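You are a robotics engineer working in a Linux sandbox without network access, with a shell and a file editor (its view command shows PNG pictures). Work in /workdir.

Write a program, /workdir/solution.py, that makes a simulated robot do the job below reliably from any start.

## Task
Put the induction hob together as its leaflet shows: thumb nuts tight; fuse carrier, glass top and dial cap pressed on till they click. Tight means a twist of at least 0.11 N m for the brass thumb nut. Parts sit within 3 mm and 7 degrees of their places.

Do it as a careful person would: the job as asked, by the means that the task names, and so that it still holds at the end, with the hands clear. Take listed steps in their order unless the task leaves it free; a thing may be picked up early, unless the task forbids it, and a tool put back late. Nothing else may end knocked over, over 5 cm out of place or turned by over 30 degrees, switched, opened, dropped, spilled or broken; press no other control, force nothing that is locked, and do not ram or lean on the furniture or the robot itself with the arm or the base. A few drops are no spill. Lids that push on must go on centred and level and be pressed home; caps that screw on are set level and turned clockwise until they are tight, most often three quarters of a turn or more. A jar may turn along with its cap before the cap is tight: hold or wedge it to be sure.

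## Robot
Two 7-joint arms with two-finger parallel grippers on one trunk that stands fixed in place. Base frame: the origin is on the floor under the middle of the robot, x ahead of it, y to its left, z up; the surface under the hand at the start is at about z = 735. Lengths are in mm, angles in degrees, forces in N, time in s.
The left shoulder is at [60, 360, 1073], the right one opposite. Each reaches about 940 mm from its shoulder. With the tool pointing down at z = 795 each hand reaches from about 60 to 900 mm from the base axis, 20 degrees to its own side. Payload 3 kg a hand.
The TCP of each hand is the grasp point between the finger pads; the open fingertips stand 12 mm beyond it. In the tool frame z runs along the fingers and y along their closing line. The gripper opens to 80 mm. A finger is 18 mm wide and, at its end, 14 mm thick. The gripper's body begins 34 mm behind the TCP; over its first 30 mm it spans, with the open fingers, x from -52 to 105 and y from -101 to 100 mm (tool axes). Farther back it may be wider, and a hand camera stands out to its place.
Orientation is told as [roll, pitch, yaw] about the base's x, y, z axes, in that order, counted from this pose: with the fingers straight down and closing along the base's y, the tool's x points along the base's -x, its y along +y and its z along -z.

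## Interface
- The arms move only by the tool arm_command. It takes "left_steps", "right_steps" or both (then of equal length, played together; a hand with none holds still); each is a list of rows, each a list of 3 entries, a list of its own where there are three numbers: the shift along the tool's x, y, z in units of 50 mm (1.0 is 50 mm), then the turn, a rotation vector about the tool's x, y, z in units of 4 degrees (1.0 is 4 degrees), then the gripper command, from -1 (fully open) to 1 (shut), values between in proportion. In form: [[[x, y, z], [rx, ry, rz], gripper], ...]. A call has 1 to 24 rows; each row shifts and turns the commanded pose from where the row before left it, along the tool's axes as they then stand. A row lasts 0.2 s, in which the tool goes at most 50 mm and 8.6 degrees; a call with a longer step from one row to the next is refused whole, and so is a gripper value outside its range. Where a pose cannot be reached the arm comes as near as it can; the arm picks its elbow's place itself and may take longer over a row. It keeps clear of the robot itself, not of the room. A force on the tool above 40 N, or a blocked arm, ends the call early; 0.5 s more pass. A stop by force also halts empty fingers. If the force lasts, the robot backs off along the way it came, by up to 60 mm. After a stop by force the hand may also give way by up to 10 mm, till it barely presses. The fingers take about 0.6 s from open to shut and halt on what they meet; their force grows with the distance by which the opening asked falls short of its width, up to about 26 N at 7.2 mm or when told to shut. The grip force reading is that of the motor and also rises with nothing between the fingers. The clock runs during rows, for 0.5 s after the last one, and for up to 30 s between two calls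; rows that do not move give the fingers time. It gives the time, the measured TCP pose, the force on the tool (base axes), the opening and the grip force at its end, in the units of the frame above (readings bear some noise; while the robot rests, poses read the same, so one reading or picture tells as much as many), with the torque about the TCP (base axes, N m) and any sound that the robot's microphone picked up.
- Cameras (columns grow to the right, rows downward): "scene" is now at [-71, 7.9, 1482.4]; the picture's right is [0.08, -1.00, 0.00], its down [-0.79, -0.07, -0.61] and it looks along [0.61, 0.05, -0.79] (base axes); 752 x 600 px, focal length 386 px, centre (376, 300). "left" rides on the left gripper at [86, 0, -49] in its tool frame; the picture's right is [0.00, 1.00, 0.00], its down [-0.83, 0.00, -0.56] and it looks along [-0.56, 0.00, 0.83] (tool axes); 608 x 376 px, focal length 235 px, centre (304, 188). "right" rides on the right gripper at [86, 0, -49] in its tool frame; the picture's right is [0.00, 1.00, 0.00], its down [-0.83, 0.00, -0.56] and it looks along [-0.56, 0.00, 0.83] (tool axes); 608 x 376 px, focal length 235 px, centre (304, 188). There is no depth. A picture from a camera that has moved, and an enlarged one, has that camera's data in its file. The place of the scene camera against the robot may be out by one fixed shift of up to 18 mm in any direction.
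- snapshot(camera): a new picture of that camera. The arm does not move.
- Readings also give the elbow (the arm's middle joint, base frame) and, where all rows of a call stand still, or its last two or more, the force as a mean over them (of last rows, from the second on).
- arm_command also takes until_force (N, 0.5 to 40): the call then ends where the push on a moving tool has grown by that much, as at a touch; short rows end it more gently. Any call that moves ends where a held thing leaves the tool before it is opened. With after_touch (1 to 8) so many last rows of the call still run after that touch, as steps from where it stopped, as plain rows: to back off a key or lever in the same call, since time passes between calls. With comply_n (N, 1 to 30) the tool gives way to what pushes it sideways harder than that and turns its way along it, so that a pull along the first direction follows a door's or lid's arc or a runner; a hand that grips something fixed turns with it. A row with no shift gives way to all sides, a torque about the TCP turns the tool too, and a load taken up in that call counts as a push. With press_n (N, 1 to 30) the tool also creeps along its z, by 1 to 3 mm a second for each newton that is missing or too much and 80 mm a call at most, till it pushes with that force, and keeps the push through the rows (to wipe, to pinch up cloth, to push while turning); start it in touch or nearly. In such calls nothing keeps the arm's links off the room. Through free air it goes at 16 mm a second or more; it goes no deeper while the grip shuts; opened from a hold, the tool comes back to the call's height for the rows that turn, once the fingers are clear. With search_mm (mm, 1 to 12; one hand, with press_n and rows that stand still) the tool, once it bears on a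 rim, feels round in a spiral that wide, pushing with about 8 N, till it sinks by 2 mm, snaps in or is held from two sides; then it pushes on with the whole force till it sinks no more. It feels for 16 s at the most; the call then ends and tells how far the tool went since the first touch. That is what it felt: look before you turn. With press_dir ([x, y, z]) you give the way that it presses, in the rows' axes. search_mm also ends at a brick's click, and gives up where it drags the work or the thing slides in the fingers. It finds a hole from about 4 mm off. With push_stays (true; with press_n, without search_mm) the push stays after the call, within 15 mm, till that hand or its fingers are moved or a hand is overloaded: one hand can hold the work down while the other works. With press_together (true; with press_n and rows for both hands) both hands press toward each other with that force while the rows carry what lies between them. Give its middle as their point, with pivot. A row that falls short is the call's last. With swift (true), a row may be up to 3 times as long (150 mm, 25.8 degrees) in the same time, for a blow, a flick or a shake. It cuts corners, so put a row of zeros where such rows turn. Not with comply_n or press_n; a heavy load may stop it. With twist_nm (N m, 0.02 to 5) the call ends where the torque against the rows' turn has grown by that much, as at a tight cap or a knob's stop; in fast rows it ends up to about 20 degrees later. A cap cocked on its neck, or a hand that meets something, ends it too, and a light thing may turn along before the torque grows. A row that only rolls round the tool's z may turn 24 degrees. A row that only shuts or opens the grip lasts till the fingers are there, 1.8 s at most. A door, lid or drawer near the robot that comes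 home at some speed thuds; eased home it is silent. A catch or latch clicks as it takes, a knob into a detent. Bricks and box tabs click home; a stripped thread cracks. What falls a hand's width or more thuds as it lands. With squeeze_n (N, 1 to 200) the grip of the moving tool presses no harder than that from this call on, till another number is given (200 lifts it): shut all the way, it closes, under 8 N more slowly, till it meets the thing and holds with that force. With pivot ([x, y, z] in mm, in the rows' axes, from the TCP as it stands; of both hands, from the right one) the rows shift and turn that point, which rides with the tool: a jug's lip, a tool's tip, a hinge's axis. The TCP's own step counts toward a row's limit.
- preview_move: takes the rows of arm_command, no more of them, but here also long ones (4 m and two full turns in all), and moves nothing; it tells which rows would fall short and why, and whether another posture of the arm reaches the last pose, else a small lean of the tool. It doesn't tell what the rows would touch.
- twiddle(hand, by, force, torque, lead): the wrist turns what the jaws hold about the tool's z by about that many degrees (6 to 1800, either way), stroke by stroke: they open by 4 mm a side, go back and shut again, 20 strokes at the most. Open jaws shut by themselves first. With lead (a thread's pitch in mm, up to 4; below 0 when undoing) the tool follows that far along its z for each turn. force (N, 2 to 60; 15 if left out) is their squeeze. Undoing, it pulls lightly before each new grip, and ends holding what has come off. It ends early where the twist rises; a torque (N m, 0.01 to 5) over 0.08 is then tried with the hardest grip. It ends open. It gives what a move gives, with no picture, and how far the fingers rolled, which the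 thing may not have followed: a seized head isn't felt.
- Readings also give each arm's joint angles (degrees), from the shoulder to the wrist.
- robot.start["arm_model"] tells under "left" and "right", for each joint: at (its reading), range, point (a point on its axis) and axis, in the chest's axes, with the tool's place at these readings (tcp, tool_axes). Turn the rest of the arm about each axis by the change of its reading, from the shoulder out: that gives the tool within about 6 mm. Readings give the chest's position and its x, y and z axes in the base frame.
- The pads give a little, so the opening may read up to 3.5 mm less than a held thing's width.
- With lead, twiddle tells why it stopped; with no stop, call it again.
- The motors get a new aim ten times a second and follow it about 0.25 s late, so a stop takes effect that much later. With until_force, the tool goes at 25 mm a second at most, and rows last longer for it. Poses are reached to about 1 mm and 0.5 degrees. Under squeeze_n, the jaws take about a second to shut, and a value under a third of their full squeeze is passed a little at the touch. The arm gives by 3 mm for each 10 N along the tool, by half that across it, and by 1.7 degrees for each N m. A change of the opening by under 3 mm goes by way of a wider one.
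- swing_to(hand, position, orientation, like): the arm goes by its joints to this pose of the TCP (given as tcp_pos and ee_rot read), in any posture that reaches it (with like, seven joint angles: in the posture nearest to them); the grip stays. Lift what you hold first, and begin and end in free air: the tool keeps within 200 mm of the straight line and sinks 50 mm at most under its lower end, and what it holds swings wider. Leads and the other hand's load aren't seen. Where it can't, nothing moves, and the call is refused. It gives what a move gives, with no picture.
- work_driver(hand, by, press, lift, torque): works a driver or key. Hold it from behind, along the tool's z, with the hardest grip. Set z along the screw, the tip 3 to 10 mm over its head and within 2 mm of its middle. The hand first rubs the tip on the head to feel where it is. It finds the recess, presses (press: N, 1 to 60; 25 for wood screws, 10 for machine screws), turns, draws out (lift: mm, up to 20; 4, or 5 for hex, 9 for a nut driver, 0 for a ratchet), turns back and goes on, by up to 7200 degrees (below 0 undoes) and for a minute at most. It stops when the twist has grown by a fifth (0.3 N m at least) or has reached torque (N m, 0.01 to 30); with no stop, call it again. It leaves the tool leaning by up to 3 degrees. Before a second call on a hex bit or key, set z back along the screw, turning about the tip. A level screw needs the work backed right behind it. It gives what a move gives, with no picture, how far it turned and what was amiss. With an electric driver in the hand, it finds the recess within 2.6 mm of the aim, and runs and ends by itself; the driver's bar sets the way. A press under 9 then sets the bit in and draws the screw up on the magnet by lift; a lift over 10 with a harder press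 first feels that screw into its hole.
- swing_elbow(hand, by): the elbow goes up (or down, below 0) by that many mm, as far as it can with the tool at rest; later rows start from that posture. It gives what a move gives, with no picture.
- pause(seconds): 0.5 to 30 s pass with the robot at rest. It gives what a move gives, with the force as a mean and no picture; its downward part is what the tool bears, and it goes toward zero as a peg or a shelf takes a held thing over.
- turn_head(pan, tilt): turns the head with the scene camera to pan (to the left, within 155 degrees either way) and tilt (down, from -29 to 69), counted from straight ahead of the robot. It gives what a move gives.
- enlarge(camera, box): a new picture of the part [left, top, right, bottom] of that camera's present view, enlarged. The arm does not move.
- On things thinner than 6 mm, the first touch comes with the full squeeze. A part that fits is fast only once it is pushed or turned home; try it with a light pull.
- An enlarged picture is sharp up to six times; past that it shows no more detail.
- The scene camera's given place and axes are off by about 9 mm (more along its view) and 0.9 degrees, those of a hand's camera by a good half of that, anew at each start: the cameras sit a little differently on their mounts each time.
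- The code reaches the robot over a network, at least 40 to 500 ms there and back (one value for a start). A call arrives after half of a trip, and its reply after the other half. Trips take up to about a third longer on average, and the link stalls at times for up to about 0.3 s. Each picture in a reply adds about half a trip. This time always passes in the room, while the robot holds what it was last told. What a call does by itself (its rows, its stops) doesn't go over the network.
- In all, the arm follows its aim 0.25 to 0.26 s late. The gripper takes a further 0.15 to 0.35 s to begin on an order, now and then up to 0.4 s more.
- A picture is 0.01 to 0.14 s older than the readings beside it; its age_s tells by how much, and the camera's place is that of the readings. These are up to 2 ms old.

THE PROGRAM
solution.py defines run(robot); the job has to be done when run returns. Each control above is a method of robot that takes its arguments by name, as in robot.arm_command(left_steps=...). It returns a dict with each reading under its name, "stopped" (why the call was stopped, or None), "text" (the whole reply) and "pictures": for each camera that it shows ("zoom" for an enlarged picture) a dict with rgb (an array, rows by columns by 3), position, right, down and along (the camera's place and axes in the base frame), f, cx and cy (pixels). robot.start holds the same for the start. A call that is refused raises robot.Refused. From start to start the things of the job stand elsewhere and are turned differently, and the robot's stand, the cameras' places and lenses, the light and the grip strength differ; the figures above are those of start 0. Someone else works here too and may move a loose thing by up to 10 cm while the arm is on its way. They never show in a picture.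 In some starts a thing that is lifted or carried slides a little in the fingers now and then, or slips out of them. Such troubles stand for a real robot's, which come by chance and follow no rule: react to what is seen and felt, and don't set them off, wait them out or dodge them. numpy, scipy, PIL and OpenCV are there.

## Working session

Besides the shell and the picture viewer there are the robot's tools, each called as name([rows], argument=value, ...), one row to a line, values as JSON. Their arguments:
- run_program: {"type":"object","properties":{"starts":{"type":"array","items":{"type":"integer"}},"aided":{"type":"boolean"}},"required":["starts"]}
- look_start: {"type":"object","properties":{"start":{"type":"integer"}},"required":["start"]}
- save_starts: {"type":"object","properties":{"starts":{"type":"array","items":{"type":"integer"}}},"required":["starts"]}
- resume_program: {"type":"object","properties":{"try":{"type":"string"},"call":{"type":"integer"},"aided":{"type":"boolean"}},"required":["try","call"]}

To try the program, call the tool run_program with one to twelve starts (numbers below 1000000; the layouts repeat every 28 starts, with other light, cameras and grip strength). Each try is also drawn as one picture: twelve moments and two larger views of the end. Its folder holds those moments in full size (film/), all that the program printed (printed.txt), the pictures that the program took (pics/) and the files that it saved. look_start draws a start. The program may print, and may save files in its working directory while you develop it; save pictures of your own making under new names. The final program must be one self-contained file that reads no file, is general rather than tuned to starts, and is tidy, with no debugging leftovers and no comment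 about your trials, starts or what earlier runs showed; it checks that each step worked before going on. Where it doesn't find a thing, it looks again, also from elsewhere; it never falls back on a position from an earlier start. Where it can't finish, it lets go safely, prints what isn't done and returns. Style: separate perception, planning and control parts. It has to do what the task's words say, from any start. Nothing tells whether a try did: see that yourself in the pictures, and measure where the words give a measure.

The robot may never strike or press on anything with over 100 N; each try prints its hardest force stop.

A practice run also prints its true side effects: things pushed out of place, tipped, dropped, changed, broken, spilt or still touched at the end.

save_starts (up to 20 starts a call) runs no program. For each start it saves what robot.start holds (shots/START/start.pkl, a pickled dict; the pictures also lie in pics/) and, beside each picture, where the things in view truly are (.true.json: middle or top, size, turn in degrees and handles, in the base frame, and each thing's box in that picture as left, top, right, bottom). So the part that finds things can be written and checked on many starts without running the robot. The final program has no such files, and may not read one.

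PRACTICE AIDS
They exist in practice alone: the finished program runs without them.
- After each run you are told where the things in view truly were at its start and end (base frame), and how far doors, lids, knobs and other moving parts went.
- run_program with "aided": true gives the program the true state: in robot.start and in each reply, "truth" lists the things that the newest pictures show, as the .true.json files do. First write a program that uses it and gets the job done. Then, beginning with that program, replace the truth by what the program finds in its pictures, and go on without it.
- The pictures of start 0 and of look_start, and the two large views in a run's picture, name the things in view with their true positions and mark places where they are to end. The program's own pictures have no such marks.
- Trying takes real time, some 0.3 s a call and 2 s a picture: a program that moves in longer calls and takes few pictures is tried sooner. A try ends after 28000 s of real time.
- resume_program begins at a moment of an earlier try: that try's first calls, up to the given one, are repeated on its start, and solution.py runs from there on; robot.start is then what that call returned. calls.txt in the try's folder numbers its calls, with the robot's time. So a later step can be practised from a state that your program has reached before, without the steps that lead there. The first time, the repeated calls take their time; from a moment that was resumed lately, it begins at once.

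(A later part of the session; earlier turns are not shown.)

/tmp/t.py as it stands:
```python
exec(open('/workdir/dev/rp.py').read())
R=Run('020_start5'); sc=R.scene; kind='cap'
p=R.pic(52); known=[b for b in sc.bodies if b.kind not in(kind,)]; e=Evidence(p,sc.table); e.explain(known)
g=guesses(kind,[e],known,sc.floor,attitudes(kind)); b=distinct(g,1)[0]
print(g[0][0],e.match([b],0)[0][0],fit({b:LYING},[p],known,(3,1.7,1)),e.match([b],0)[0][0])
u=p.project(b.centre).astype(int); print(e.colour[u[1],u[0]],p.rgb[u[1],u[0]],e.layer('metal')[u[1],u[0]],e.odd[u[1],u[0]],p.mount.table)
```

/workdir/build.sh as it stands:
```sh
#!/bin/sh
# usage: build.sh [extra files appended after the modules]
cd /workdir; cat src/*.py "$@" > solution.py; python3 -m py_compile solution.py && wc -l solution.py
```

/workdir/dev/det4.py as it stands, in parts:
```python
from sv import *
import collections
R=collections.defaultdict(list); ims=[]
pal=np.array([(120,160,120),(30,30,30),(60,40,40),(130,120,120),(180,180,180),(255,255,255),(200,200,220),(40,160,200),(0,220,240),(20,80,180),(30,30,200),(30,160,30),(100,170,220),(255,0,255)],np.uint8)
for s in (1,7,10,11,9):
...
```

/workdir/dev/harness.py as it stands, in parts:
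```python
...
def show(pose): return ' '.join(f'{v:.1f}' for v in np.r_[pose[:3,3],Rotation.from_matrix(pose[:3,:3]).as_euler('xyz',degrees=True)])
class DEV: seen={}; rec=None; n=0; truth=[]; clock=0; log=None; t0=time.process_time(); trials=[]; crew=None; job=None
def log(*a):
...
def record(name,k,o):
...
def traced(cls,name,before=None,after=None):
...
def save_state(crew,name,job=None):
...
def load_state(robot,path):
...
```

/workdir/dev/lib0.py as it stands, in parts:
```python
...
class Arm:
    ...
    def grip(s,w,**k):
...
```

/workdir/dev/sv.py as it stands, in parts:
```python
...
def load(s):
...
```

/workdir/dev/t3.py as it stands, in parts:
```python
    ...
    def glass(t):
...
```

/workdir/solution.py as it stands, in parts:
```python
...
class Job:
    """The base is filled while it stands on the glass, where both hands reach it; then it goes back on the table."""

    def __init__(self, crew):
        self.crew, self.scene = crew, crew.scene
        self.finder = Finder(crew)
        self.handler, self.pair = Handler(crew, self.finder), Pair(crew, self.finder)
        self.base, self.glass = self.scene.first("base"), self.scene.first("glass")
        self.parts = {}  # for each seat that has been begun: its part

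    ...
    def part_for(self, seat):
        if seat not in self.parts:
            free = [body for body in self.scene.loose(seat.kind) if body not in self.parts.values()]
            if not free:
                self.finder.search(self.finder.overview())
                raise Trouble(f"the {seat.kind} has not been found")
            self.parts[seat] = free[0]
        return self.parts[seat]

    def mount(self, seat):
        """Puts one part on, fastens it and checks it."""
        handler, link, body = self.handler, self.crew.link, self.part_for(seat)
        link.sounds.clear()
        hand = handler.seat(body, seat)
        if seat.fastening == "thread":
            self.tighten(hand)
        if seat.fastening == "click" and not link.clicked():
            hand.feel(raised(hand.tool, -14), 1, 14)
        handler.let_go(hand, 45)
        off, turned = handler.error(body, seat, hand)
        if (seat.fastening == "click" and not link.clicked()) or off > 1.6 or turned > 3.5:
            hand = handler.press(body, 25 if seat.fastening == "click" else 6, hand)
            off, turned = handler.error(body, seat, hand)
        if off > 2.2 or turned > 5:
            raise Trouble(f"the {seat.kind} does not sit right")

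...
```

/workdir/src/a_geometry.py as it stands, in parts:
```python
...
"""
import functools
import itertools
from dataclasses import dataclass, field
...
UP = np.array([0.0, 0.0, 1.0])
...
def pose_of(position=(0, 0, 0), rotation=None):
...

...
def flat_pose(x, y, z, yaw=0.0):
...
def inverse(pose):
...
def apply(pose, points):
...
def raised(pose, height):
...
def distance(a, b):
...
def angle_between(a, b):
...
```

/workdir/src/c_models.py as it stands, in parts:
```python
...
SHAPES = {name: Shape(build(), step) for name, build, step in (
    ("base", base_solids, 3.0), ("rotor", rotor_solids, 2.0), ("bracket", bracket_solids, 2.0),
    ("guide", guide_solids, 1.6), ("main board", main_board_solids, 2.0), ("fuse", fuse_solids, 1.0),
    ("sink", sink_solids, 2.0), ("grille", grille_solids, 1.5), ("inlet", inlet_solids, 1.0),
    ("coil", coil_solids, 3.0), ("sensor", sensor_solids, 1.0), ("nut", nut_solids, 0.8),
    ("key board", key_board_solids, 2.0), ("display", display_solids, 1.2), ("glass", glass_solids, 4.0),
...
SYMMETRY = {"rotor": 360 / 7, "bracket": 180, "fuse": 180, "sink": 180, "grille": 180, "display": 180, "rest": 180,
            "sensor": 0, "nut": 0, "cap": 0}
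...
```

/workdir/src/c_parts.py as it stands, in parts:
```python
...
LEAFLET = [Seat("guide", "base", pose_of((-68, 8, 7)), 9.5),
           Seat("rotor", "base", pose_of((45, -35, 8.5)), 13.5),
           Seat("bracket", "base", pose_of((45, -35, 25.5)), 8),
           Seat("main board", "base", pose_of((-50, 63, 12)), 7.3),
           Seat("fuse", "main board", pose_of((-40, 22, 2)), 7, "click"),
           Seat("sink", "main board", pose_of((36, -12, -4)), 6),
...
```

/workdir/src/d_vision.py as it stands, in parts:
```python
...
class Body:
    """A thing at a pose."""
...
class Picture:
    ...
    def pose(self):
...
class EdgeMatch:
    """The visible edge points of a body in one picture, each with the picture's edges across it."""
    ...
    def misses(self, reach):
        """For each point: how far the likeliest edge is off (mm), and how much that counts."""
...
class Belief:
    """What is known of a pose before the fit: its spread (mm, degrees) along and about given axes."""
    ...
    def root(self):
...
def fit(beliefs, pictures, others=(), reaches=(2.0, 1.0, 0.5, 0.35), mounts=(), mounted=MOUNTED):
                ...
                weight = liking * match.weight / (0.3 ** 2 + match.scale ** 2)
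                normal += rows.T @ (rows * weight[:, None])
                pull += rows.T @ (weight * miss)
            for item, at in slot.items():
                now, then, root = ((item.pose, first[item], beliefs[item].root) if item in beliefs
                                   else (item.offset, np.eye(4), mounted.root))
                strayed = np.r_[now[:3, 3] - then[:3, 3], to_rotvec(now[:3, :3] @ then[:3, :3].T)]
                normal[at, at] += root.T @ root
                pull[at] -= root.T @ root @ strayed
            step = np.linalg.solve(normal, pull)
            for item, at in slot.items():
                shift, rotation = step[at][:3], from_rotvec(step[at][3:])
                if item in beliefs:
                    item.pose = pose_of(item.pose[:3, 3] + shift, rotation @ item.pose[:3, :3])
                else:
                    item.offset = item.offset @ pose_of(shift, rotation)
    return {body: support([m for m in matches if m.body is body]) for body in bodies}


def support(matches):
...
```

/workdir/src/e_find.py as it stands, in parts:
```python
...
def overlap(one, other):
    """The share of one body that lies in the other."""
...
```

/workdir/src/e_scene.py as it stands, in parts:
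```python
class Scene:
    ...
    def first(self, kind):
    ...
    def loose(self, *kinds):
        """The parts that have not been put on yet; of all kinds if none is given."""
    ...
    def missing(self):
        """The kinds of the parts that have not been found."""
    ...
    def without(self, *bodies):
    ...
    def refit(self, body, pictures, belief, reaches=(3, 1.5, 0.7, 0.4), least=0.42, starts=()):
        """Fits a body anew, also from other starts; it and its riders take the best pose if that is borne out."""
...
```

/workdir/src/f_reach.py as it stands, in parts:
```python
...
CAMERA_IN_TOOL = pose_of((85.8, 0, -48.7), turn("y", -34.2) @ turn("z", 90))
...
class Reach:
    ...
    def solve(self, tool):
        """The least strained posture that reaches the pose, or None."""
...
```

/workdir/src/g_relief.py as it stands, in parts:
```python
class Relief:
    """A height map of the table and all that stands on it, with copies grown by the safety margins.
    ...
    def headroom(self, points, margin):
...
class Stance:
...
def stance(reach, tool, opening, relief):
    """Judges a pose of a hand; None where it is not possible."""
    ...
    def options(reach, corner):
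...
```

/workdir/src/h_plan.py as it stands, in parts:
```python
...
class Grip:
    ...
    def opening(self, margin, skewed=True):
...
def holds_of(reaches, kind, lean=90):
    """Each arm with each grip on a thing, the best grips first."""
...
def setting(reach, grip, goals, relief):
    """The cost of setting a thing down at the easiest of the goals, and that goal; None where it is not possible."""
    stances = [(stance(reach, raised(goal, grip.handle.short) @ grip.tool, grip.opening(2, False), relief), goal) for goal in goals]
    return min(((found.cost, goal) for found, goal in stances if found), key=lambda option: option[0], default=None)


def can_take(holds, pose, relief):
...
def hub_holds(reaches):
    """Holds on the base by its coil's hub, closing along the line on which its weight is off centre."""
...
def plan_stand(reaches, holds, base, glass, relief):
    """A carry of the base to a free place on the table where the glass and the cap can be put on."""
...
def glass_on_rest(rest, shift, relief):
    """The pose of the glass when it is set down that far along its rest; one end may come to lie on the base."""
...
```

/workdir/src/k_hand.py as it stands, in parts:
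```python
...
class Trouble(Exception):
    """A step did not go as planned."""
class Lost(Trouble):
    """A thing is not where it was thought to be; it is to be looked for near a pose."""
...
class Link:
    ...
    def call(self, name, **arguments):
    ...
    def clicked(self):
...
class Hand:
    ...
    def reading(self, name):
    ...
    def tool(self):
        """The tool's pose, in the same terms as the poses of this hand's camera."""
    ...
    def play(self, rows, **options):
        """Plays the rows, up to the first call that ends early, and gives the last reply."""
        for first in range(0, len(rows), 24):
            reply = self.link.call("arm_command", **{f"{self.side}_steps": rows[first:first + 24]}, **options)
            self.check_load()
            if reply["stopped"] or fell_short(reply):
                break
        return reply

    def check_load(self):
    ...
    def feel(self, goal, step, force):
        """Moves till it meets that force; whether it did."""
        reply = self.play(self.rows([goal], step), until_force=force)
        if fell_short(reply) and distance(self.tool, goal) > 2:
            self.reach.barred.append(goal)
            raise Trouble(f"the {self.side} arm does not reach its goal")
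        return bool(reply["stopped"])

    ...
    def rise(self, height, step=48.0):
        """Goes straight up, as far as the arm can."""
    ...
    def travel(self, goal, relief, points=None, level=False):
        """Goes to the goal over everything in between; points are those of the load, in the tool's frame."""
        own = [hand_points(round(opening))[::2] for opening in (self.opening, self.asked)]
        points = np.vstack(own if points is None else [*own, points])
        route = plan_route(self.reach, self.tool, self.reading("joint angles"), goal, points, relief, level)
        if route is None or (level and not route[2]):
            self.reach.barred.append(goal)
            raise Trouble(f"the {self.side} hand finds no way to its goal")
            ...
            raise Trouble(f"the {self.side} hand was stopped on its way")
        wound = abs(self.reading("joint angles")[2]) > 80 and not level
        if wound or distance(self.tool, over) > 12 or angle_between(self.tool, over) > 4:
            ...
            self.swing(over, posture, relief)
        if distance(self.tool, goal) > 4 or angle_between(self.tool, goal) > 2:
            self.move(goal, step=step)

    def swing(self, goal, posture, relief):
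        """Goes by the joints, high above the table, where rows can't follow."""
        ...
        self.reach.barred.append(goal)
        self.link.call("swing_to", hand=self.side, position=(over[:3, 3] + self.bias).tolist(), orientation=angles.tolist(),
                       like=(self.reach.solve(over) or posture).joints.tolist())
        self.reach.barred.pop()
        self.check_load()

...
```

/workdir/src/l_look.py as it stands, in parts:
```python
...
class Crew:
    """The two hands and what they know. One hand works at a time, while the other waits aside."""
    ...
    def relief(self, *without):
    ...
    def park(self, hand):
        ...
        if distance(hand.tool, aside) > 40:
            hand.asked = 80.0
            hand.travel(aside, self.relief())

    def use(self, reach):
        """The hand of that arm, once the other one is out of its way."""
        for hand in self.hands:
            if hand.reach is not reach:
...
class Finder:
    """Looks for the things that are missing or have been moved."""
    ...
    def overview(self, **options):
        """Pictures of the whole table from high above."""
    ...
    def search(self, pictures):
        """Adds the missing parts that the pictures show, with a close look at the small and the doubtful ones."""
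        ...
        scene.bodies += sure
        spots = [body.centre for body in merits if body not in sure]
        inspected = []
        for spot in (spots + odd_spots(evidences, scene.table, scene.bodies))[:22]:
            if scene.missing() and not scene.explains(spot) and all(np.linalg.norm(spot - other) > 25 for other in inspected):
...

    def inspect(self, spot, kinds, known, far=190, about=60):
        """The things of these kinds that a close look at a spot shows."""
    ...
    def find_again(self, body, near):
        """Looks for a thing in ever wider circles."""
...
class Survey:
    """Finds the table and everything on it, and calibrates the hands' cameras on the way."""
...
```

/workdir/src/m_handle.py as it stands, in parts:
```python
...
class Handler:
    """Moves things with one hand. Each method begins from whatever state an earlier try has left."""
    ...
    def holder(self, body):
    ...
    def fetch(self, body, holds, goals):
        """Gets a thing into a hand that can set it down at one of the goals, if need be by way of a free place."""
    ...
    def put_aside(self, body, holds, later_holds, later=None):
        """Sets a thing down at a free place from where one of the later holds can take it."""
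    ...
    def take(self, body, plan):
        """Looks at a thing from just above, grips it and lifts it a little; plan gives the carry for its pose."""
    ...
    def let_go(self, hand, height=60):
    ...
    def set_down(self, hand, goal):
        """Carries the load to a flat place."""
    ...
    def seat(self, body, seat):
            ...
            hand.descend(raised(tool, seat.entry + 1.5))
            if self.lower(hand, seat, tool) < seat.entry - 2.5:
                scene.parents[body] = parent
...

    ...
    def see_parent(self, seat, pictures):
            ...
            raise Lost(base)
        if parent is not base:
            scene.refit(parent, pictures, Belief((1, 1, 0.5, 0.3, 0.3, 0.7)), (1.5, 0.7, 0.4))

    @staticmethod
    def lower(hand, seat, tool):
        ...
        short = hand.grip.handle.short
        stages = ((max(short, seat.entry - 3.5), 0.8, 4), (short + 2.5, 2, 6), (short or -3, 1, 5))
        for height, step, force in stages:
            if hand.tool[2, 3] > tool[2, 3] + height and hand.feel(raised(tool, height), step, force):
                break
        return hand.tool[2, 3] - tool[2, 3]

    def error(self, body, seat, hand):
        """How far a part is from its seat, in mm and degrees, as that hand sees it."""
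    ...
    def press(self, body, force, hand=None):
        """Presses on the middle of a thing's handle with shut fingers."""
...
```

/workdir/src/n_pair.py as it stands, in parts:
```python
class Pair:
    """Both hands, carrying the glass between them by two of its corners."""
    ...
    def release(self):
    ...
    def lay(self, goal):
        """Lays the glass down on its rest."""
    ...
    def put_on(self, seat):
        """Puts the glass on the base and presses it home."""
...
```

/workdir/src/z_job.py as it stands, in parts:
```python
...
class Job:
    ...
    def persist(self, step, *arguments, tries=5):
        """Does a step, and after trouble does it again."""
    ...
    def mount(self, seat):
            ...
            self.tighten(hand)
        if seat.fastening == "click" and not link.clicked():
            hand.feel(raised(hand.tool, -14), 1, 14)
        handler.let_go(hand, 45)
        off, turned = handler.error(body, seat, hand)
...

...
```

```bash
cd /workdir && cat >> /tmp/t.py <<'E'
for oth in ([],known):
  for reach in (1.0,1.5):
    m=EdgeMatch(b,p,oth,reach); mi,l=m.misses(.7); print(len(m.weight),support([m]),m.scale[:2],m.offsets.shape)
for o in np.unique(m.owner):
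  for z in np.unique(m.local[m.owner==o,2].round(0)):
    k=(m.owner==o)&(m.local[:,2].round(0)==z); print(o,z,k.sum(),m.weight[k].sum().round(1),(l[k]>.14).mean().round(2),np.median(mi[k]).round(2))
E
OMP_NUM_THREADS=1 python3 /tmp/t.py | tail -12
```

```text
0.5498485565185547 0.5469992274801845 {Body(kind='cap', pose=array([[  1.  ,  -0.02,  -0.  , 269.15],
       [  0.02,   1.  ,  -0.  ,  69.65],
       [  0.  ,   0.  ,   1.  , 735.96],
       [  0.  ,   0.  ,   0.  ,   1.  ]]), shape=<__main__.Shape object at 0x7febcf121c50>): Support(seen=np.float64(0.9999997883755429), borne=np.float64(0.4237288053980586))} 0.5599667224605297
[0.21 0.12 0.48] [254 254 255] 0.5475912 0.995577 [-0.21 -0.11  5.09]
227 Support(seen=np.float64(0.9999997928124447), borne=np.float64(0.9800598518400184)) [0.26 0.26] (227, 13)
227 Support(seen=np.float64(0.9999997928124447), borne=np.float64(0.9800598518400184)) [0.26 0.26] (227, 17)
227 Support(seen=np.float64(0.9999997928124447), borne=np.float64(0.9800598518400184)) [0.26 0.26] (227, 13)
227 Support(seen=np.float64(0.9999997928124447), borne=np.float64(0.9800598518400184)) [0.26 0.26] (227, 17)
0 14.0 85 85.0 0.95 0.29
1 15.0 66 39.6 1.0 0.07
1 16.0 76 76.0 1.0 0.04
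```

```bash
cd /workdir && python3 - <<'E'
p='src/d_vision.py'; s=open(p).read()
s=s.replace('''                pull[at] -= root.T @ root @ strayed
''','''                pull[at] -= root.T @ root @ strayed
                if item in beliefs and SYMMETRY.get(item.kind) == 0:
                    normal[at, at][3:, 3:] += 1e8 * np.outer(now[:3, 2], now[:3, 2])
''')
open(p,'w').write(s)
p='src/l_look.py'; s=open(p).read()
s=s.replace('''        spots = [body.centre for body in merits if body not in sure]
''','''        spots = [body.centre for body in merits if body not in sure]
        spots += [apply(body.pose, (x, 0, 10)) for body in scene.bodies if body.kind == "rack" for x in (-50, 50)]
''')
s=s.replace('''            hand.asked = 80.0
            hand.travel(aside, self.relief())
''','''            hand.asked = 80.0
            hand.travel(aside, self.relief())
            if abs(hand.reading("joint angles")[2]) > 80:
                with contextlib.suppress(Trouble):
                    hand.swing(aside, hand.reach.solve(aside), self.relief())
''')
open(p,'w').write(s)
p='src/a_geometry.py'; s=open(p).read()
s=s.replace("import functools\n","import contextlib\nimport functools\n")
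open(p,'w').write(s)
p='src/k_hand.py'; s=open(p).read()
a=s.index("        wound = abs("); b=s.index("        if distance(self.tool, goal) > 4 or")
s=s[:a]+'''        if distance(self.tool, over) > 12 or angle_between(self.tool, over) > 4:
            self.reach.barred.append(goal)
            if level:
                raise Trouble(f"the {self.side} arm can't keep its load level")
            self.swing(over, posture, relief)
            self.reach.barred.pop()
'''+s[b:]
s=s.replace('''        self.reach.barred.append(goal)
        self.link.call("swing_to"''','''        self.link.call("swing_to"''').replace('''        self.reach.barred.pop()
        self.check_load()''','''        self.check_load()''')
open(p,'w').write(s)
p='src/h_plan.py'; s=open(p).read()
s=s.replace('''    stances = [(stance(reach, raised(goal, grip.handle.short) @ grip.tool, grip.opening(2, False), relief), goal) for goal in goals]
    return min(((found.cost, goal) for found, goal in stances if found), key=lambda option: option[0], default=None)
''','''    options = []
    for goal in goals:
        found = stance(reach, raised(goal, grip.handle.short) @ grip.tool, grip.opening(2, False), relief)
        if found:
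            middle, eye = apply(goal, (grip.handle.x, grip.handle.y, grip.handle.tips)), apply(found.tool, CAMERA_IN_TOOL[:3, 3])
            blind = relief.headroom(np.linspace(middle, eye + 20 * UP, 60)[5:], 1) < 0
            options.append((found.cost + 0.8 * blind, goal))
    return min(options, key=lambda option: option[0], default=None)
''')
open(p,'w').write(s)
p='src/m_handle.py'; s=open(p).read()
s=s.replace("< seat.entry - 2.5:","< seat.entry - 2:")
s=s.replace('''        stages = ((max(short, seat.entry - 3.5), 0.8, 4), (short + 2.5, 2, 6), (short or -3, 1, 5))
''','''        stages = ((max(short, seat.entry - 3.5), 0.8, 4), (short + 2.5, 2, 6), (short or -3, 1, 5))
        if seat.fastening == "click":
            stages = ((-8, 0.8, 16),)
''')
open(p,'w').write(s)
p='src/z_job.py'; s=open(p).read()
s=s.replace('''        if seat.fastening == "click" and not link.clicked():
            hand.feel(raised(hand.tool, -14), 1, 14)
''','')
open(p,'w').write(s)
E
cat > dev/t7.py <<'E'
def run(robot):
    crew,job=load_state(robot,STATE); sc=crew.scene; record('start',{},robot.start)
    try:
        for k,seat in enumerate(LEAFLET):
            if k<FIRST: continue
            if k>LAST: break
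            if seat.kind=='glass' and sc.first('base').pose[2,3]>750: job.persist(job.lower_base); save_state(crew,'stand',job)
            elif seat.kind!='glass' and not [b for b in sc.loose(seat.kind) if b not in job.parts.values()]: log('SKIP',seat.kind); continue
            job.persist(job.close if seat.kind=='glass' else job.mount,seat,tries=TRIES); save_state(crew,f'{k:02d}{seat.kind[:4]}',job)
    except Exception: log(traceback.format_exc()[-500:])
E
cat > res.sh <<'E'
#!/bin/sh
# usage: res.sh RUN STATE FIRST LAST TRIES [driver]
cd /workdir; echo "STATE='/workdir/runs/$1/s_$2.json'; FIRST=$3; LAST=$4; TRIES=$5" > tmp/cfg.py; ./build.sh dev/harness.py tmp/cfg.py ${6:-dev/t7.py}; python3 -c "import json;print('call',json.load(open('/workdir/runs/$1/s_$2.json'))['n'])"
E
chmod +x res.sh; ./res.sh 020_start0 03main 4 16 1; sed -n '238,243p' runs/020_start0/calls.txt | cut -c1-100
```

```text
2582 solution.py
call 240
238 377.4 s arm_command
239 378.4 s arm_command
240 378.4 s snapshot
241 382.1 s arm_command
242 383.3 s arm_command
243 383.4 s snapshot
```

resume_program(try="020_start0", call=240, aided=true)

```text
start 0: the program ran to its end; ended at 440 s after 40 calls; force stops 0; side effects: none; picture: runs/021_start0/film.png
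truly, at the start (base frame, mm): hob base middle [689.0, 343.0, 761.0], turned -135.0 degrees; hob fan rotor middle [759.0, -249.0, 743.0], turned 5.0 degrees; hob fan bracket middle [587.0, 443.0, 741.0], turned -133.0 degrees; air guide middle [765.0, 15.0, 748.0], turned -132.0 degrees; hob main board middle [635.0, -121.0, 746.0], turned -132.0 degrees; hob heat sink middle [634.0, 1.0, 753.0], turned -136.0 degrees; mains inlet middle [238.0, 104.0, 745.0], turned 27.0 degrees; vent grille middle [800.0, -57.0, 747.0], turned -177.0 degrees; hob coil middle [845.0, 197.0, 744.0], turned -134.0 degrees; green key board middle [670.0, -190.0, 752.0], turned -45.0 degrees; display module middle [724.0, 55.0, 744.0], turned 133.0 degrees; red fuse carrier middle [837.0, -155.0, 744.0], turned 79.0 degrees; brass thumb nut middle [430.0, 322.0, 741.0], turned -18.0 degrees; brass thumb nut middle [455.0, 365.0, 741.0], turned 101.0 degrees; hob glass top middle [458.0, 93.0, 778.0], turned -138.0 degrees; hob dial cap middle [322.0, 223.0, 743.0], turned -46.0 degrees
truly, at the end (base frame, mm): hob base middle [459.0, 93.0, 820.0], turned -139.0 degrees; hob fan rotor middle [402.0, 90.0, 810.0], turned -167.0 degrees; hob fan bracket middle [402.0, 90.0, 825.0], turned 41.0 degrees; air guide middle [515.0, 132.0, 814.0], turned -139.0 degrees; hob main board middle [635.0, -121.0, 746.0], turned -132.0 degrees; hob heat sink middle [634.0, 1.0, 753.0], turned -136.0 degrees; mains inlet middle [238.0, 104.0, 745.0], turned 27.0 degrees; vent grille middle [800.0, -57.0, 747.0], turned -177.0 degrees; hob coil middle [845.0, 197.0, 744.0], turned -134.0 degrees; green key board middle [670.0, -190.0, 752.0], turned -45.0 degrees; display module middle [724.0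, 55.0, 744.0], turned 133.0 degrees; red fuse carrier middle [581.0, 89.0, 810.0], turned -139.0 degrees; brass thumb nut middle [430.0, 322.0, 741.0], turned -18.0 degrees; brass thumb nut middle [455.0, 365.0, 741.0], turned 101.0 degrees; hob glass top middle [458.0, 93.0, 778.0], turned -138.0 degrees; hob dial cap middle [322.0, 223.0, 743.0], turned -46.0 degrees
```

```bash
cd /workdir && cut -c1-170 runs/021_start0/log.txt | head -30; head -3 runs/021_start0/calls.txt; sed -n '205,222p' runs/021_start0/calls.txt | cut -c1-100; head -c 600 runs/021_start0/printed.txt
```

```text
[243 388s]   fit fuse 0.97 d 0.5 0.4 -0.4 0.0 0.0 0.3
[243 388s] grasp fuse right lean 10 skew 0 handle 30 open 42 vs truth [ 0.  -0.2  0.7] yaw -0.1 tilt 0
[246 392s]   . arm_c ('until_force', 6) r z 756.9 F [0.5, 0.0, 0.0] w 41.7 
[250 395s]   held fuse 0.98 d -0.2 1.3 -1.8 1.1 0.0 0.0 w 29.3
[256 405s]   held fuse 0.99 d 0.1 0.0 -0.2 -0.3 -0.0 -0.1 w 29.3
[256 405s]   fit base 0.82 d 0.4 1.0 0.1 0.0 0.1 -0.9
[256 405s]   FIT-FAIL main board 0.12 d 0.4 0.9 -0.2 -0.1 0.1 0.0
[261 408s]   held fuse 0.98 d 0.0 -0.2 0.4 0.5 -0.0 -0.1 w 29.3
[261 408s]   fit base 0.88 d 0.3 -0.5 0.0 -0.0 -0.0 -0.0
[261 408s]   FIT-FAIL main board 0.17 d 0.4 0.8 -0.5 -0.2 0.1 -0.0
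[266 417s]   . arm_c ('until_force', 16) r z 822.9 F [0.6, -0.6, 1.8] w 29.3 
[266 417s] lower -> -7.9 of 7
[271 421s]   fit base 0.88 d -0.0 -0.2 0.1 0.0 0.1 -0.0
[271 421s]   FIT-FAIL main board 0.17 d 0.4 1.3 -0.0 -0.0 0.0 0.1
[271 421s]   fit fuse 0.65/0.97/0.50 d -0.1 -1.4 -7.7 1.6 0.2 0.1
[271 421s] error -> fuse 7.8 mm 1.6 deg vs truth [ 0.4 -0.2  0.7] yaw 0.0 tilt 0
[271 421s] press fuse 25
[276 437s]   . arm_c ('until_force', 25) l z 832.2 F [0.3, -0.3, 3.2] w 0.0 TOUCH
[280 440s]   fit base 0.74 d -0.2 0.6 -0.1 0.0 -0.2 -0.0
[280 440s]   FIT-FAIL main board 0.20 d 0.2 0.2 -0.2 -0.1 0.0 -0.3
[280 440s]   fit fuse 0.56/0.97/0.53 d 0.1 -2.0 -7.0 1.5 0.4 -0.0
[280 440s] error -> fuse 7.2 mm 1.6 deg vs truth [ 0.4 -0.2  1.1] yaw -0.1 tilt 0
[280 440s] TROUBLE the fuse does not sit right @ _run_module_as_main:203 _run_code:88 <module>:74 run:2581 persist:2419 mount:2459
[280 440s] eback (most recent call last):
  File "solution.py", line 2581, in run
    job.persist(job.close if seat.kind=='glass' else job.mount,seat,tries=TRIES); save_state(crew,f'{k:02d}{seat.kind[:4]}',job)
    ~~~~~~~~~~~^^^^^^^^^^^^^^^^^^^^^^^^^^^^^^^^^^^^^^^^^^^^^^^^^^^^^^^^^^^^^^^^^
  File "solution.py", line 2419, in persist
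    return step(*arguments)
  File "solution.py", line 2459, in mount
1 0.6 s snapshot
2 0.8 s enlarge
3 1.3 s snapshot
205 339.4 s arm_command
206 340.6 s arm_command
207 341.8 s arm_command
208 343.2 s arm_command
209 344.0 s arm_command
210 344.1 s snapshot
211 344.3 s enlarge
212 349.9 s arm_command
213 355.1 s arm_command
214 355.2 s snapshot
215 355.4 s enlarge
216 357.3 s arm_command
217 358.1 s arm_command
218 360.0 s arm_command
219 361.2 s arm_command
220 362.7 s arm_command
221 362.8 s snapshot
222 365.5 s arm_command
```

```bash
cd /workdir && paste <(cut -c1-60 runs/020_start0/calls.txt) <(cut -c1-80 runs/021_start0/calls.txt) | sed -n '210,242p'; ls runs/021_start0/pics | head -3; ls runs/021_start0/pics | wc -l
```

```text
210 339.7 s snapshot	210 344.1 s snapshot
211 339.9 s enlarge	211 344.3 s enlarge
212 345.8 s arm_command	212 349.9 s arm_command
213 350.6 s arm_command	213 355.1 s arm_command
214 350.7 s snapshot	214 355.2 s snapshot
215 350.9 s enlarge	215 355.4 s enlarge
216 352.8 s arm_command	216 357.3 s arm_command
217 353.6 s arm_command	217 358.1 s arm_command
218 355.5 s arm_command	218 360.0 s arm_command
219 356.5 s arm_command	219 361.2 s arm_command
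220 358.0 s arm_command	220 362.7 s arm_command
221 358.1 s snapshot	221 362.8 s snapshot
222 361.0 s arm_command	222 365.5 s arm_command
223 361.8 s arm_command	223 366.3 s arm_command
224 362.6 s arm_command	224 367.1 s arm_command
225 362.7 s snapshot	225 367.2 s snapshot
226 364.7 s arm_command	226 368.5 s arm_command
227 365.6 s arm_command	227 369.3 s arm_command
228 366.4 s arm_command	228 370.1 s arm_command
229 366.5 s snapshot	229 370.2 s snapshot
230 367.7 s arm_command	230 371.4 s arm_command
231 368.5 s arm_command	231 372.2 s arm_command
232 369.4 s arm_command	232 373.1 s arm_command
233 370.1 s arm_command	233 373.9 s arm_command
234 372.0 s arm_command	234 375.7 s arm_command
235 373.0 s arm_command	235 376.7 s arm_command
236 374.8 s arm_command	236 378.5 s arm_command
237 376.0 s arm_command	237 379.9 s arm_command
238 377.4 s arm_command	238 381.3 s arm_command
239 378.4 s arm_command	239 382.3 s arm_command
240 378.4 s snapshot	240 382.4 s snapshot
241 382.1 s arm_command	241 387.6 s arm_command
242 383.3 s arm_command	242 387.8 s snapshot
273_right.json
273_right.png
275_right.json
26
```

View /workdir/runs/021_start0/f0271_fuse.jpg

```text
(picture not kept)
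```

```bash
cd /workdir && cat > src/z_job.py <<'E'


# ======================================================================================
# The job, in the leaflet's order
# ======================================================================================

class Job:
    """The base is filled while it stands on the glass, where both hands reach it; then it goes back on the table."""
    SHIFT = 62.0  # how far the glass can be moved along its rest
    TRIES = 6

    def __init__(self, crew):
        self.crew, self.scene = crew, crew.scene
        self.finder = Finder(crew)
        self.handler, self.pair = Handler(crew, self.finder), Pair(crew, self.finder)
        self.base, self.glass, self.rest = map(self.scene.first, ("base", "glass", "rest"))
        self.parts, self.checked = {}, set()  # the part of each seat that has been begun; the seats found right
        self.shifts, self.cleared = [0.0, self.SHIFT, -self.SHIFT], False

    def undone(self):
        return [seat for seat in LEAFLET if seat not in self.checked or self.parts[seat] not in self.scene.parents]

    def next_step(self):
        """The step that is due, with its arguments; None when all is done."""
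        seat = next(iter(self.undone()), None)
        on_table = self.base.pose[2, 3] < self.scene.table.z + 10 and not self.handler.holder(self.base)
        on_glass = not on_table and not self.handler.holder(self.base)
        if seat is None:
            return None
        if not self.cleared:
            return self.clear_round_glass,
        if seat is LEAFLET[0] and not on_glass:
            return self.raise_base,
        if seat.kind == "glass":
            return (self.close, seat) if on_table else (self.lower_base,)
        return self.mount, seat

    def run(self):
        """Does step after step; after trouble it sets things right and does the step that is then due."""
        troubles, lost = collections.Counter(), []
        while step := self.next_step():
            try:
                if lost:
                    self.empty_hands()
                    self.finder.find_again(lost[-1].body, lost[-1].near)
                    lost.pop()
                else:
                    step[0](*step[1:])
            except Trouble as trouble:
                troubles[step] += 1
                if troubles[step] == self.TRIES:
                    raise
                lost += [trouble] * isinstance(trouble, Lost)
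                self.back_off()

    def back_off(self):
        if self.pair.grips:
            self.pair.release()
        for hand in self.crew.hands:
            if hand.tool[2, 3] < self.scene.table.z + 180:
                hand.rise(50, 10)

    def empty_hands(self):
        for hand in self.crew.hands:
            if hand.load:
                self.handler.put_aside(hand.load, [(hand.reach, hand.grip)], self.holds(hand.load))

    def holds(self, body):
        return holds_of(self.crew.reaches, body.kind, 19)[:40]

    def working_relief(self, body, *others):
        """The relief as it will be with the base on the glass, without that body."""
        home = raised(self.rest.pose, SHAPES["rest"].high[2])
        stack = [Body("glass", home), Body("base", raised(home, SHAPES["glass"].high[2]))]
        return Relief(self.scene.table, [*self.scene.without(body, self.glass, self.base), *stack, *others])

    def crowded(self):
        """The parts that the hands could not take once the base is on the glass."""
        near = [body for body in self.scene.loose() if distance(body.pose, self.rest.pose) < 330]
        return [body for body in near if not can_take(holds_of(self.crew.reaches, body.kind, 28), body.pose, self.working_relief(body))]

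    def clear_away(self, body):
        """Moves a part to a place where the glass and the base will not be in the way."""
        swept = [Body("glass", self.rest.pose @ pose_of((shift, 0, 28))) for shift in (self.SHIFT, -self.SHIFT)]
        later = self.working_relief(body, Body("base", self.base.pose), *swept)
        self.handler.put_aside(body, holds_of(self.crew.reaches, body.kind), self.holds(body), later)

    def shift_glass(self, shift):
        crew, scene = self.crew, self.scene
        if abs(apply(inverse(self.rest.pose), self.glass.pose[:3, 3])[0] - shift) < 12:
            return
        goal = glass_on_rest(self.rest.pose, shift, Relief(scene.table, [self.base]))
        for body in scene.loose():
            if overlap(body, Body("glass", raised(goal, -1))) > 0:
                self.clear_away(body)
        self.pair.lay(goal)

    def clear_round_glass(self):
        """Gets the parts out from under the glass and from close beside it; the glass is shifted to uncover them."""
        crew, scene = self.crew, self.scene
        self.empty_hands()
        while self.shifts and (scene.missing() or self.crowded()):
            shift = self.shifts[0]
            self.shift_glass(shift)
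            for across in (-80, 0, 80) if shift else ():
                if scene.missing():
                    spot = apply(self.rest.pose, (-np.sign(shift) * 135, across, 8))
                    scene.bodies += self.finder.inspect(spot, scene.missing(), scene.bodies, 210, 65)
            for body in self.crowded():
                if can_take(holds_of(crew.reaches, body.kind), body.pose, crew.relief(body)):
                    self.clear_away(body)
            self.shifts.pop(0)
        self.shift_glass(0.0)
        self.cleared = True

    def raise_base(self):
        goals = [self.glass.pose @ flat_pose(0, 0, SHAPES["glass"].high[2])]
        self.handler.set_down(*self.handler.fetch(self.base, holds_of(self.crew.reaches, "base"), goals))

    def part_for(self, seat):
        if seat not in self.parts:
            free = [body for body in self.scene.loose(seat.kind) if body not in self.parts.values()]
            if not free:
                self.finder.search(self.finder.overview())
                raise Trouble(f"the {seat.kind} has not been found")
            self.parts[seat] = free[0]
        return self.parts[seat]

    def mount(self, seat):
        """Puts one part on, fastens it and checks it."""
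        handler, link, body = self.handler, self.crew.link, self.part_for(seat)
        if not handler.holder(body):
            self.empty_hands()
        self.checked.discard(seat)
        link.sounds.clear()
        hand = handler.seat(body, seat)
        if seat.fastening == "thread":
            self.tighten(hand)
        handler.let_go(hand, 45)
        off, turned = handler.error(body, seat, hand)
        if (seat.fastening == "click" and not link.clicked()) or off > 1.6 or turned > 3.5:
            hand = handler.press(body, 25 if seat.fastening == "click" else 6, hand)
            off, turned = handler.error(body, seat, hand)
        if off > 2.2 or turned > 5:
            raise Trouble(f"the {seat.kind} does not sit right")
        self.checked.add(seat)

    def tighten(self, hand):
        for _ in range(3):
            reply = self.crew.link.call("twiddle", hand=hand.side, by=1080, force=15, torque=0.15, lead=1.5)
            if reply["stopped"]:
                break

    def lower_base(self):
        crew, base, handler = self.crew, self.base, self.handler
        hand = handler.holder(base)

        def plan():
            holds = [(hand.reach, hand.grip)] if hand else hub_holds(crew.reaches)
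            return plan_stand(crew.reaches, holds, None if hand else base.pose, self.glass.pose, crew.relief(base))

        carry = plan() if hand else handler.take(base, plan)
        if carry is None:
            raise Trouble("there is no place on the table for the base")
        handler.set_down(handler.holder(base), carry.goal)

    def close(self, seat):
        self.pair.put_on(seat)
        self.parts[seat], self.scene.parents[self.glass] = self.glass, self.base
        self.checked.add(seat)
E
python3 - <<'E'
p='/workdir/src/a_geometry.py'; s=open(p).read()
s=s.replace("import contextlib\n","import collections\nimport contextlib\n"); open(p,'w').write(s)
p='/workdir/src/m_handle.py'; s=open(p).read()
s=s.replace('''        if parent is not base:
            scene.refit(parent, pictures, Belief((1, 1, 0.5, 0.3, 0.3, 0.7)), (1.5, 0.7, 0.4))
''','''        if parent is not base and scene.first("glass") not in scene.parents:
            if not scene.refit(parent, pictures, Belief((1, 1, 0.5, 0.3, 0.3, 0.7)), (1.5, 0.7, 0.4)):
                raise Lost(parent)
''')
open(p,'w').write(s)
p='/workdir/dev/harness.py'; s=open(p).read()
s+='''
traced(Job,'shift_glass',lambda s,x:f'{x}')
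traced(Job,'clear_away',lambda s,b:f'{b.kind} {apply(inverse(s.rest.pose),b.centre).round()}')
traced(Job,'clear_round_glass',None,lambda r,s:(save_state(s.crew,'clear',s),s.scene.missing())[1])
traced(Job,'raise_base',None,lambda r,s:save_state(s.crew,'base',s))
traced(Job,'lower_base',None,lambda r,s:save_state(s.crew,'stand',s))
traced(Job,'close',None,lambda r,s,seat:save_state(s.crew,'glass',s))
traced(Job,'mount',None,lambda r,s,seat:save_state(s.crew,f'{LEAFLET.index(seat):02d}{seat.kind[:4]}',s))
'''
open(p,'w').write(s)
E
cat > dev/t6.py <<'E'
def run(robot):
    crew=Crew(robot); record('start',{},robot.start)
    try:
        Survey(crew).run(); sc=crew.scene; save_state(crew,'survey')
        log('missing',sc.missing(),'table',sc.table.z,sc.first('base').pose[2,3],[show(h.mount.offset) for h in crew.hands],'cpu',time.process_time()-DEV.t0)
        job=Job(crew); job.TRIES=2; skip=set(); und=job.undone; job.undone=lambda:[s for s in und() if s not in skip]
        while True:
            try: job.run(); break
            except Trouble:
                step=job.next_step(); log('GIVE UP',step[0].__name__,step[1:] and step[1].kind); job.back_off(); job.empty_hands()
                if step[0]==job.mount: skip.add(step[1])
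                elif step[0]==job.clear_round_glass and job.shifts: job.shifts=[]
                else: break
    except Exception: log(traceback.format_exc()[-900:])
    log('cpu',time.process_time()-DEV.t0)
E
cat > lg.sh <<'E'
#!/bin/sh
# usage: lg.sh RUN [from-call [to-call]] : key lines of a log
grep -E "missing|TROUBLE|GIVE|lower ->|error ->|grasp|FIT-FAIL|heard|find_again|press |set_down|reach|swing|twidd|shift_gl|clear_|Error|cpu" /workdir/runs/$1/log.txt | awk -v a=${2:-0} -v b=${3:-99999} '{n=substr($1,2)+0; if(n>=a&&n<=b||$1!~/^\[/)print}' | sed 's/ vs truth / T/; s/ skew 0//; s/ tilt 0$//' | cut -c1-${W:-150}
E
chmod +x lg.sh; ./build.sh dev/harness.py dev/t6.py
```

```text
2679 solution.py
```

run_program(starts=[0,5,10,4], aided=true)

```text
start 0: the program ran to its end; ended at 1805 s after 1003 calls; force stops 0; side effects: hob sensor is still touched; picture: runs/022_start0/film.png
truly, at the start (base frame, mm): hob base middle [689.0, 343.0, 761.0], turned -135.0 degrees; hob fan rotor middle [759.0, -249.0, 743.0], turned 5.0 degrees; hob fan bracket middle [587.0, 443.0, 741.0], turned -133.0 degrees; air guide middle [765.0, 15.0, 748.0], turned -132.0 degrees; hob main board middle [635.0, -121.0, 746.0], turned -132.0 degrees; hob heat sink middle [634.0, 1.0, 753.0], turned -136.0 degrees; mains inlet middle [238.0, 104.0, 745.0], turned 27.0 degrees; vent grille middle [800.0, -57.0, 747.0], turned -177.0 degrees; hob coil middle [845.0, 197.0, 744.0], turned -134.0 degrees; green key board middle [670.0, -190.0, 752.0], turned -45.0 degrees; display module middle [724.0, 55.0, 744.0], turned 133.0 degrees; red fuse carrier middle [837.0, -155.0, 744.0], turned 79.0 degrees; brass thumb nut middle [430.0, 322.0, 741.0],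 turned -18.0 degrees; brass thumb nut middle [455.0, 365.0, 741.0], turned 101.0 degrees; hob glass top middle [458.0, 93.0, 778.0], turned -138.0 degrees; hob dial cap middle [322.0, 223.0, 743.0], turned -46.0 degrees
truly, at the end (base frame, mm): hob base middle [606.0, -32.0, 792.0], turned -139.0 degrees; hob fan rotor middle [549.0, -35.0, 795.0], turned 102.0 degrees; hob fan bracket middle [552.0, -39.0, 809.0], turned 41.0 degrees; hob main board middle [683.0, -44.0, 769.0], turned -139.0 degrees; mains inlet middle [616.0, -149.0, 759.0], turned -139.0 degrees; vent grille middle [680.0, 102.0, 809.0], turned -139.0 degrees; hob coil middle [628.0, -11.0, 815.0], turned -139.0 degrees; heat sensor middle [715.0, -190.0, 797.0], turned 140.0 degrees; green key board middle [524.0, -121.0, 826.0], turned -139.0 degrees; display module middle [760.0, 400.0, 743.0], turned -150.0 degrees; red fuse carrier middle [727.0, -33.0, 762.0], turned 41.0 degrees; brass thumb nut middle [555.0, 21.0, 842.0], turned 72.0 degrees; brass thumb nut middle [701.0, 42.0, 813.0], turned 37.0 degrees; brass thumb nut middle [594.0, -102.0, 800.0], turned 95.0 degrees; hob glass top middle [458.0, 93.0, 778.0], turned -139.0 degrees; hob dial cap middle [322.0, 223.0, 743.0], turned -46.0 degrees

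start 5: the program ran to its end; ended at 1621 s after 961 calls; force stops 0; side effects: none; picture: runs/022_start5/film.png
truly, at the start (base frame, mm): hob base middle [742.0, 314.0, 761.0], turned -135.0 degrees; hob fan rotor middle [773.0, 33.0, 743.0], turned -122.0 degrees; hob fan bracket middle [651.0, 429.0, 741.0], turned -136.0 degrees; air guide middle [917.0, -190.0, 748.0], turned -55.0 degrees; hob main board middle [651.0, -155.0, 746.0], turned -133.0 degrees; hob heat sink middle [744.0, -339.0, 749.0], turned 1.0 degrees; mains inlet middle [331.0, 116.0, 745.0], turned -30.0 degrees; vent grille middle [861.0, -114.0, 747.0], turned 58.0 degrees; hob coil middle [888.0, 155.0, 744.0], turned -135.0 degrees; heat sensor middle [594.0, -99.0, 744.0], turned -135.0 degrees; green key board middle [746.0, -199.0, 752.0], turned -44.0 degrees; display module middle [747.0, -84.0, 744.0], turned 84.0 degrees; red fuse carrier middle [798.0, -246.0, 744.0], turned -14.0 degrees; brass thumb nut middle [489.0, 252.0, 741.0], turned -159.0 degrees; brass thumb nut middle [378.0, -29.0, 741.0], turned 77.0 degrees; hob glass top middle [511.0, 58.0, 778.0], turned -135.0 degrees
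truly, at the end (base frame, mm): hob base middle [573.0, 122.0, 818.0], turned -131.0 degrees; hob fan rotor middle [517.0, 111.0, 809.0], turned -107.0 degrees; hob fan bracket middle [517.0, 110.0, 824.0], turned 49.0 degrees; hob main board middle [653.0, 118.0, 815.0], turned -131.0 degrees; hob heat sink middle [751.0, -349.0, 749.0], turned 30.0 degrees; mains inlet middle [603.0, 4.0, 819.0], turned -131.0 degrees; vent grille middle [626.0, 267.0, 814.0], turned 49.0 degrees; hob coil middle [586.0, 151.0, 838.0], turned -131.0 degrees; heat sensor middle [671.0, 212.0, 806.0], turned -42.0 degrees; green key board middle [746.0, -199.0, 752.0], turned -44.0 degrees; display module middle [747.0, -84.0, 744.0], turned 84.0 degrees; red fuse carrier middle [696.0, 134.0, 814.0], turned -131.0 degrees; brass thumb nut middle [567.0, 55.0, 841.0], turned -115.0 degrees; brass thumb nut middle [717.0, 548.0, 741.0], turned -102.0 degrees; brass thumb nut middle [531.0, 363.0, 741.0], turned -36.0 degrees; hob glass top middle [510.0, 58.0, 778.0], turned -135.0 degrees

start 10: the program ran to its end; ended at 1614 s after 855 calls; force stops 2, the hardest at 40 N; side effects: none; picture: runs/022_start10/film.png
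truly, at the start (base frame, mm): hob base middle [725.0, 449.0, 761.0], turned -135.0 degrees; hob fan rotor middle [770.0, 168.0, 743.0], turned -132.0 degrees; hob fan bracket middle [591.0, 539.0, 741.0], turned -133.0 degrees; air guide middle [812.0, 34.0, 748.0], turned 54.0 degrees; hob main board middle [654.0, -18.0, 746.0], turned -135.0 degrees; hob heat sink middle [728.0, 80.0, 749.0], turned -154.0 degrees; vent grille middle [879.0, -22.0, 747.0], turned 117.0 degrees; hob coil middle [906.0, 304.0, 744.0], turned -138.0 degrees; heat sensor middle [723.0, -112.0, 743.0], turned -158.0 degrees; green key board middle [801.0, -78.0, 752.0], turned -143.0 degrees; display module middle [633.0, 81.0, 748.0], turned -135.0 degrees; red fuse carrier middle [547.0, -29.0, 744.0], turned -144.0 degrees; brass thumb nut middle [276.0, 224.0, 741.0], turned -125.0 degrees; brass thumb nut middle [325.0, 254.0, 741.0], turned -44.0 degrees; brass thumb nut middle [478.0, 454.0, 741.0], turned 38.0 degrees; hob glass top middle [500.0, 186.0, 778.0], turned -136.0 degrees
truly, at the end (base frame, mm): hob base middle [494.0, 192.0, 820.0], turned -138.0 degrees; hob fan rotor middle [437.0, 188.0, 810.0], turned -142.0 degrees; hob fan bracket middle [437.0, 188.0, 825.0], turned 42.0 degrees; air guide middle [549.0, 232.0, 814.0], turned -138.0 degrees; hob main board middle [574.0, 179.0, 817.0], turned -138.0 degrees; hob heat sink middle [730.0, 75.0, 748.0], turned -154.0 degrees; vent grille middle [564.0, 330.0, 818.0], turned 43.0 degrees; hob coil middle [511.0, 221.0, 840.0], turned -138.0 degrees; heat sensor middle [515.0, 211.0, 848.0], turned -56.0 degrees; green key board middle [442.0, 129.0, 835.0], turned -131.0 degrees; display module middle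 [760.0, 29.0, 745.0], turned -125.0 degrees; red fuse carrier middle [618.0, 190.0, 817.0], turned 42.0 degrees; brass thumb nut middle [276.0, 224.0, 741.0], turned -125.0 degrees; brass thumb nut middle [479.0, 126.0, 843.0], turned -149.0 degrees; brass thumb nut middle [433.0, 254.0, 842.0], turned 25.0 degrees; hob glass top middle [500.0, 184.0, 778.0], turned -136.0 degrees

start 4: the program ran to its end; ended at 1866 s after 994 calls; force stops 0; side effects: none; picture: runs/022_start4/film.png
truly, at the start (base frame, mm): hob base middle [724.0, 306.0, 761.0], turned -134.0 degrees; hob fan rotor middle [767.0, 42.0, 743.0], turned -135.0 degrees; hob fan bracket middle [633.0, 431.0, 741.0], turned -136.0 degrees; air guide middle [786.0, -49.0, 748.0], turned -136.0 degrees; hob main board middle [652.0, -172.0, 746.0], turned -129.0 degrees; hob heat sink middle [677.0, -16.0, 753.0], turned -135.0 degrees; mains inlet middle [312.0, 97.0, 745.0], turned -116.0 degrees; vent grille middle [815.0, -156.0, 747.0], turned -158.0 degrees; hob coil middle [888.0, 155.0, 744.0], turned -135.0 degrees; heat sensor middle [594.0, -99.0, 744.0], turned -135.0 degrees; green key board middle [714.0, -231.0, 752.0], turned 141.0 degrees; display module middle [873.0, -288.0, 744.0], turned -43.0 degrees; red fuse carrier middle [556.0, -221.0, 744.0], turned 148.0 degrees; brass thumb nut middle [562.0, 193.0, 741.0], turned -93.0 degrees; brass thumb nut middle [484.0, 268.0, 741.0], turned 76.0 degrees; hob glass top middle [493.0, 33.0, 778.0], turned -137.0 degrees
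truly, at the end (base frame, mm): hob base middle [666.0, 292.0, 761.0], turned -46.0 degrees; hob heat sink middle [676.0, -17.0, 753.0], turned -135.0 degrees; green key board middle [750.0, 204.0, 796.0], turned -46.0 degrees; hob glass top middle [666.0, 292.0, 788.0], turned -46.0 degrees; hob dial cap middle [735.0, 532.0, 743.0], turned 152.0 degrees; glass rest middle [493.0, 33.0, 749.0], turned -137.0 degrees; hob parts rack middle [632.0, -60.0, 740.0], turned -135.0 degrees
```

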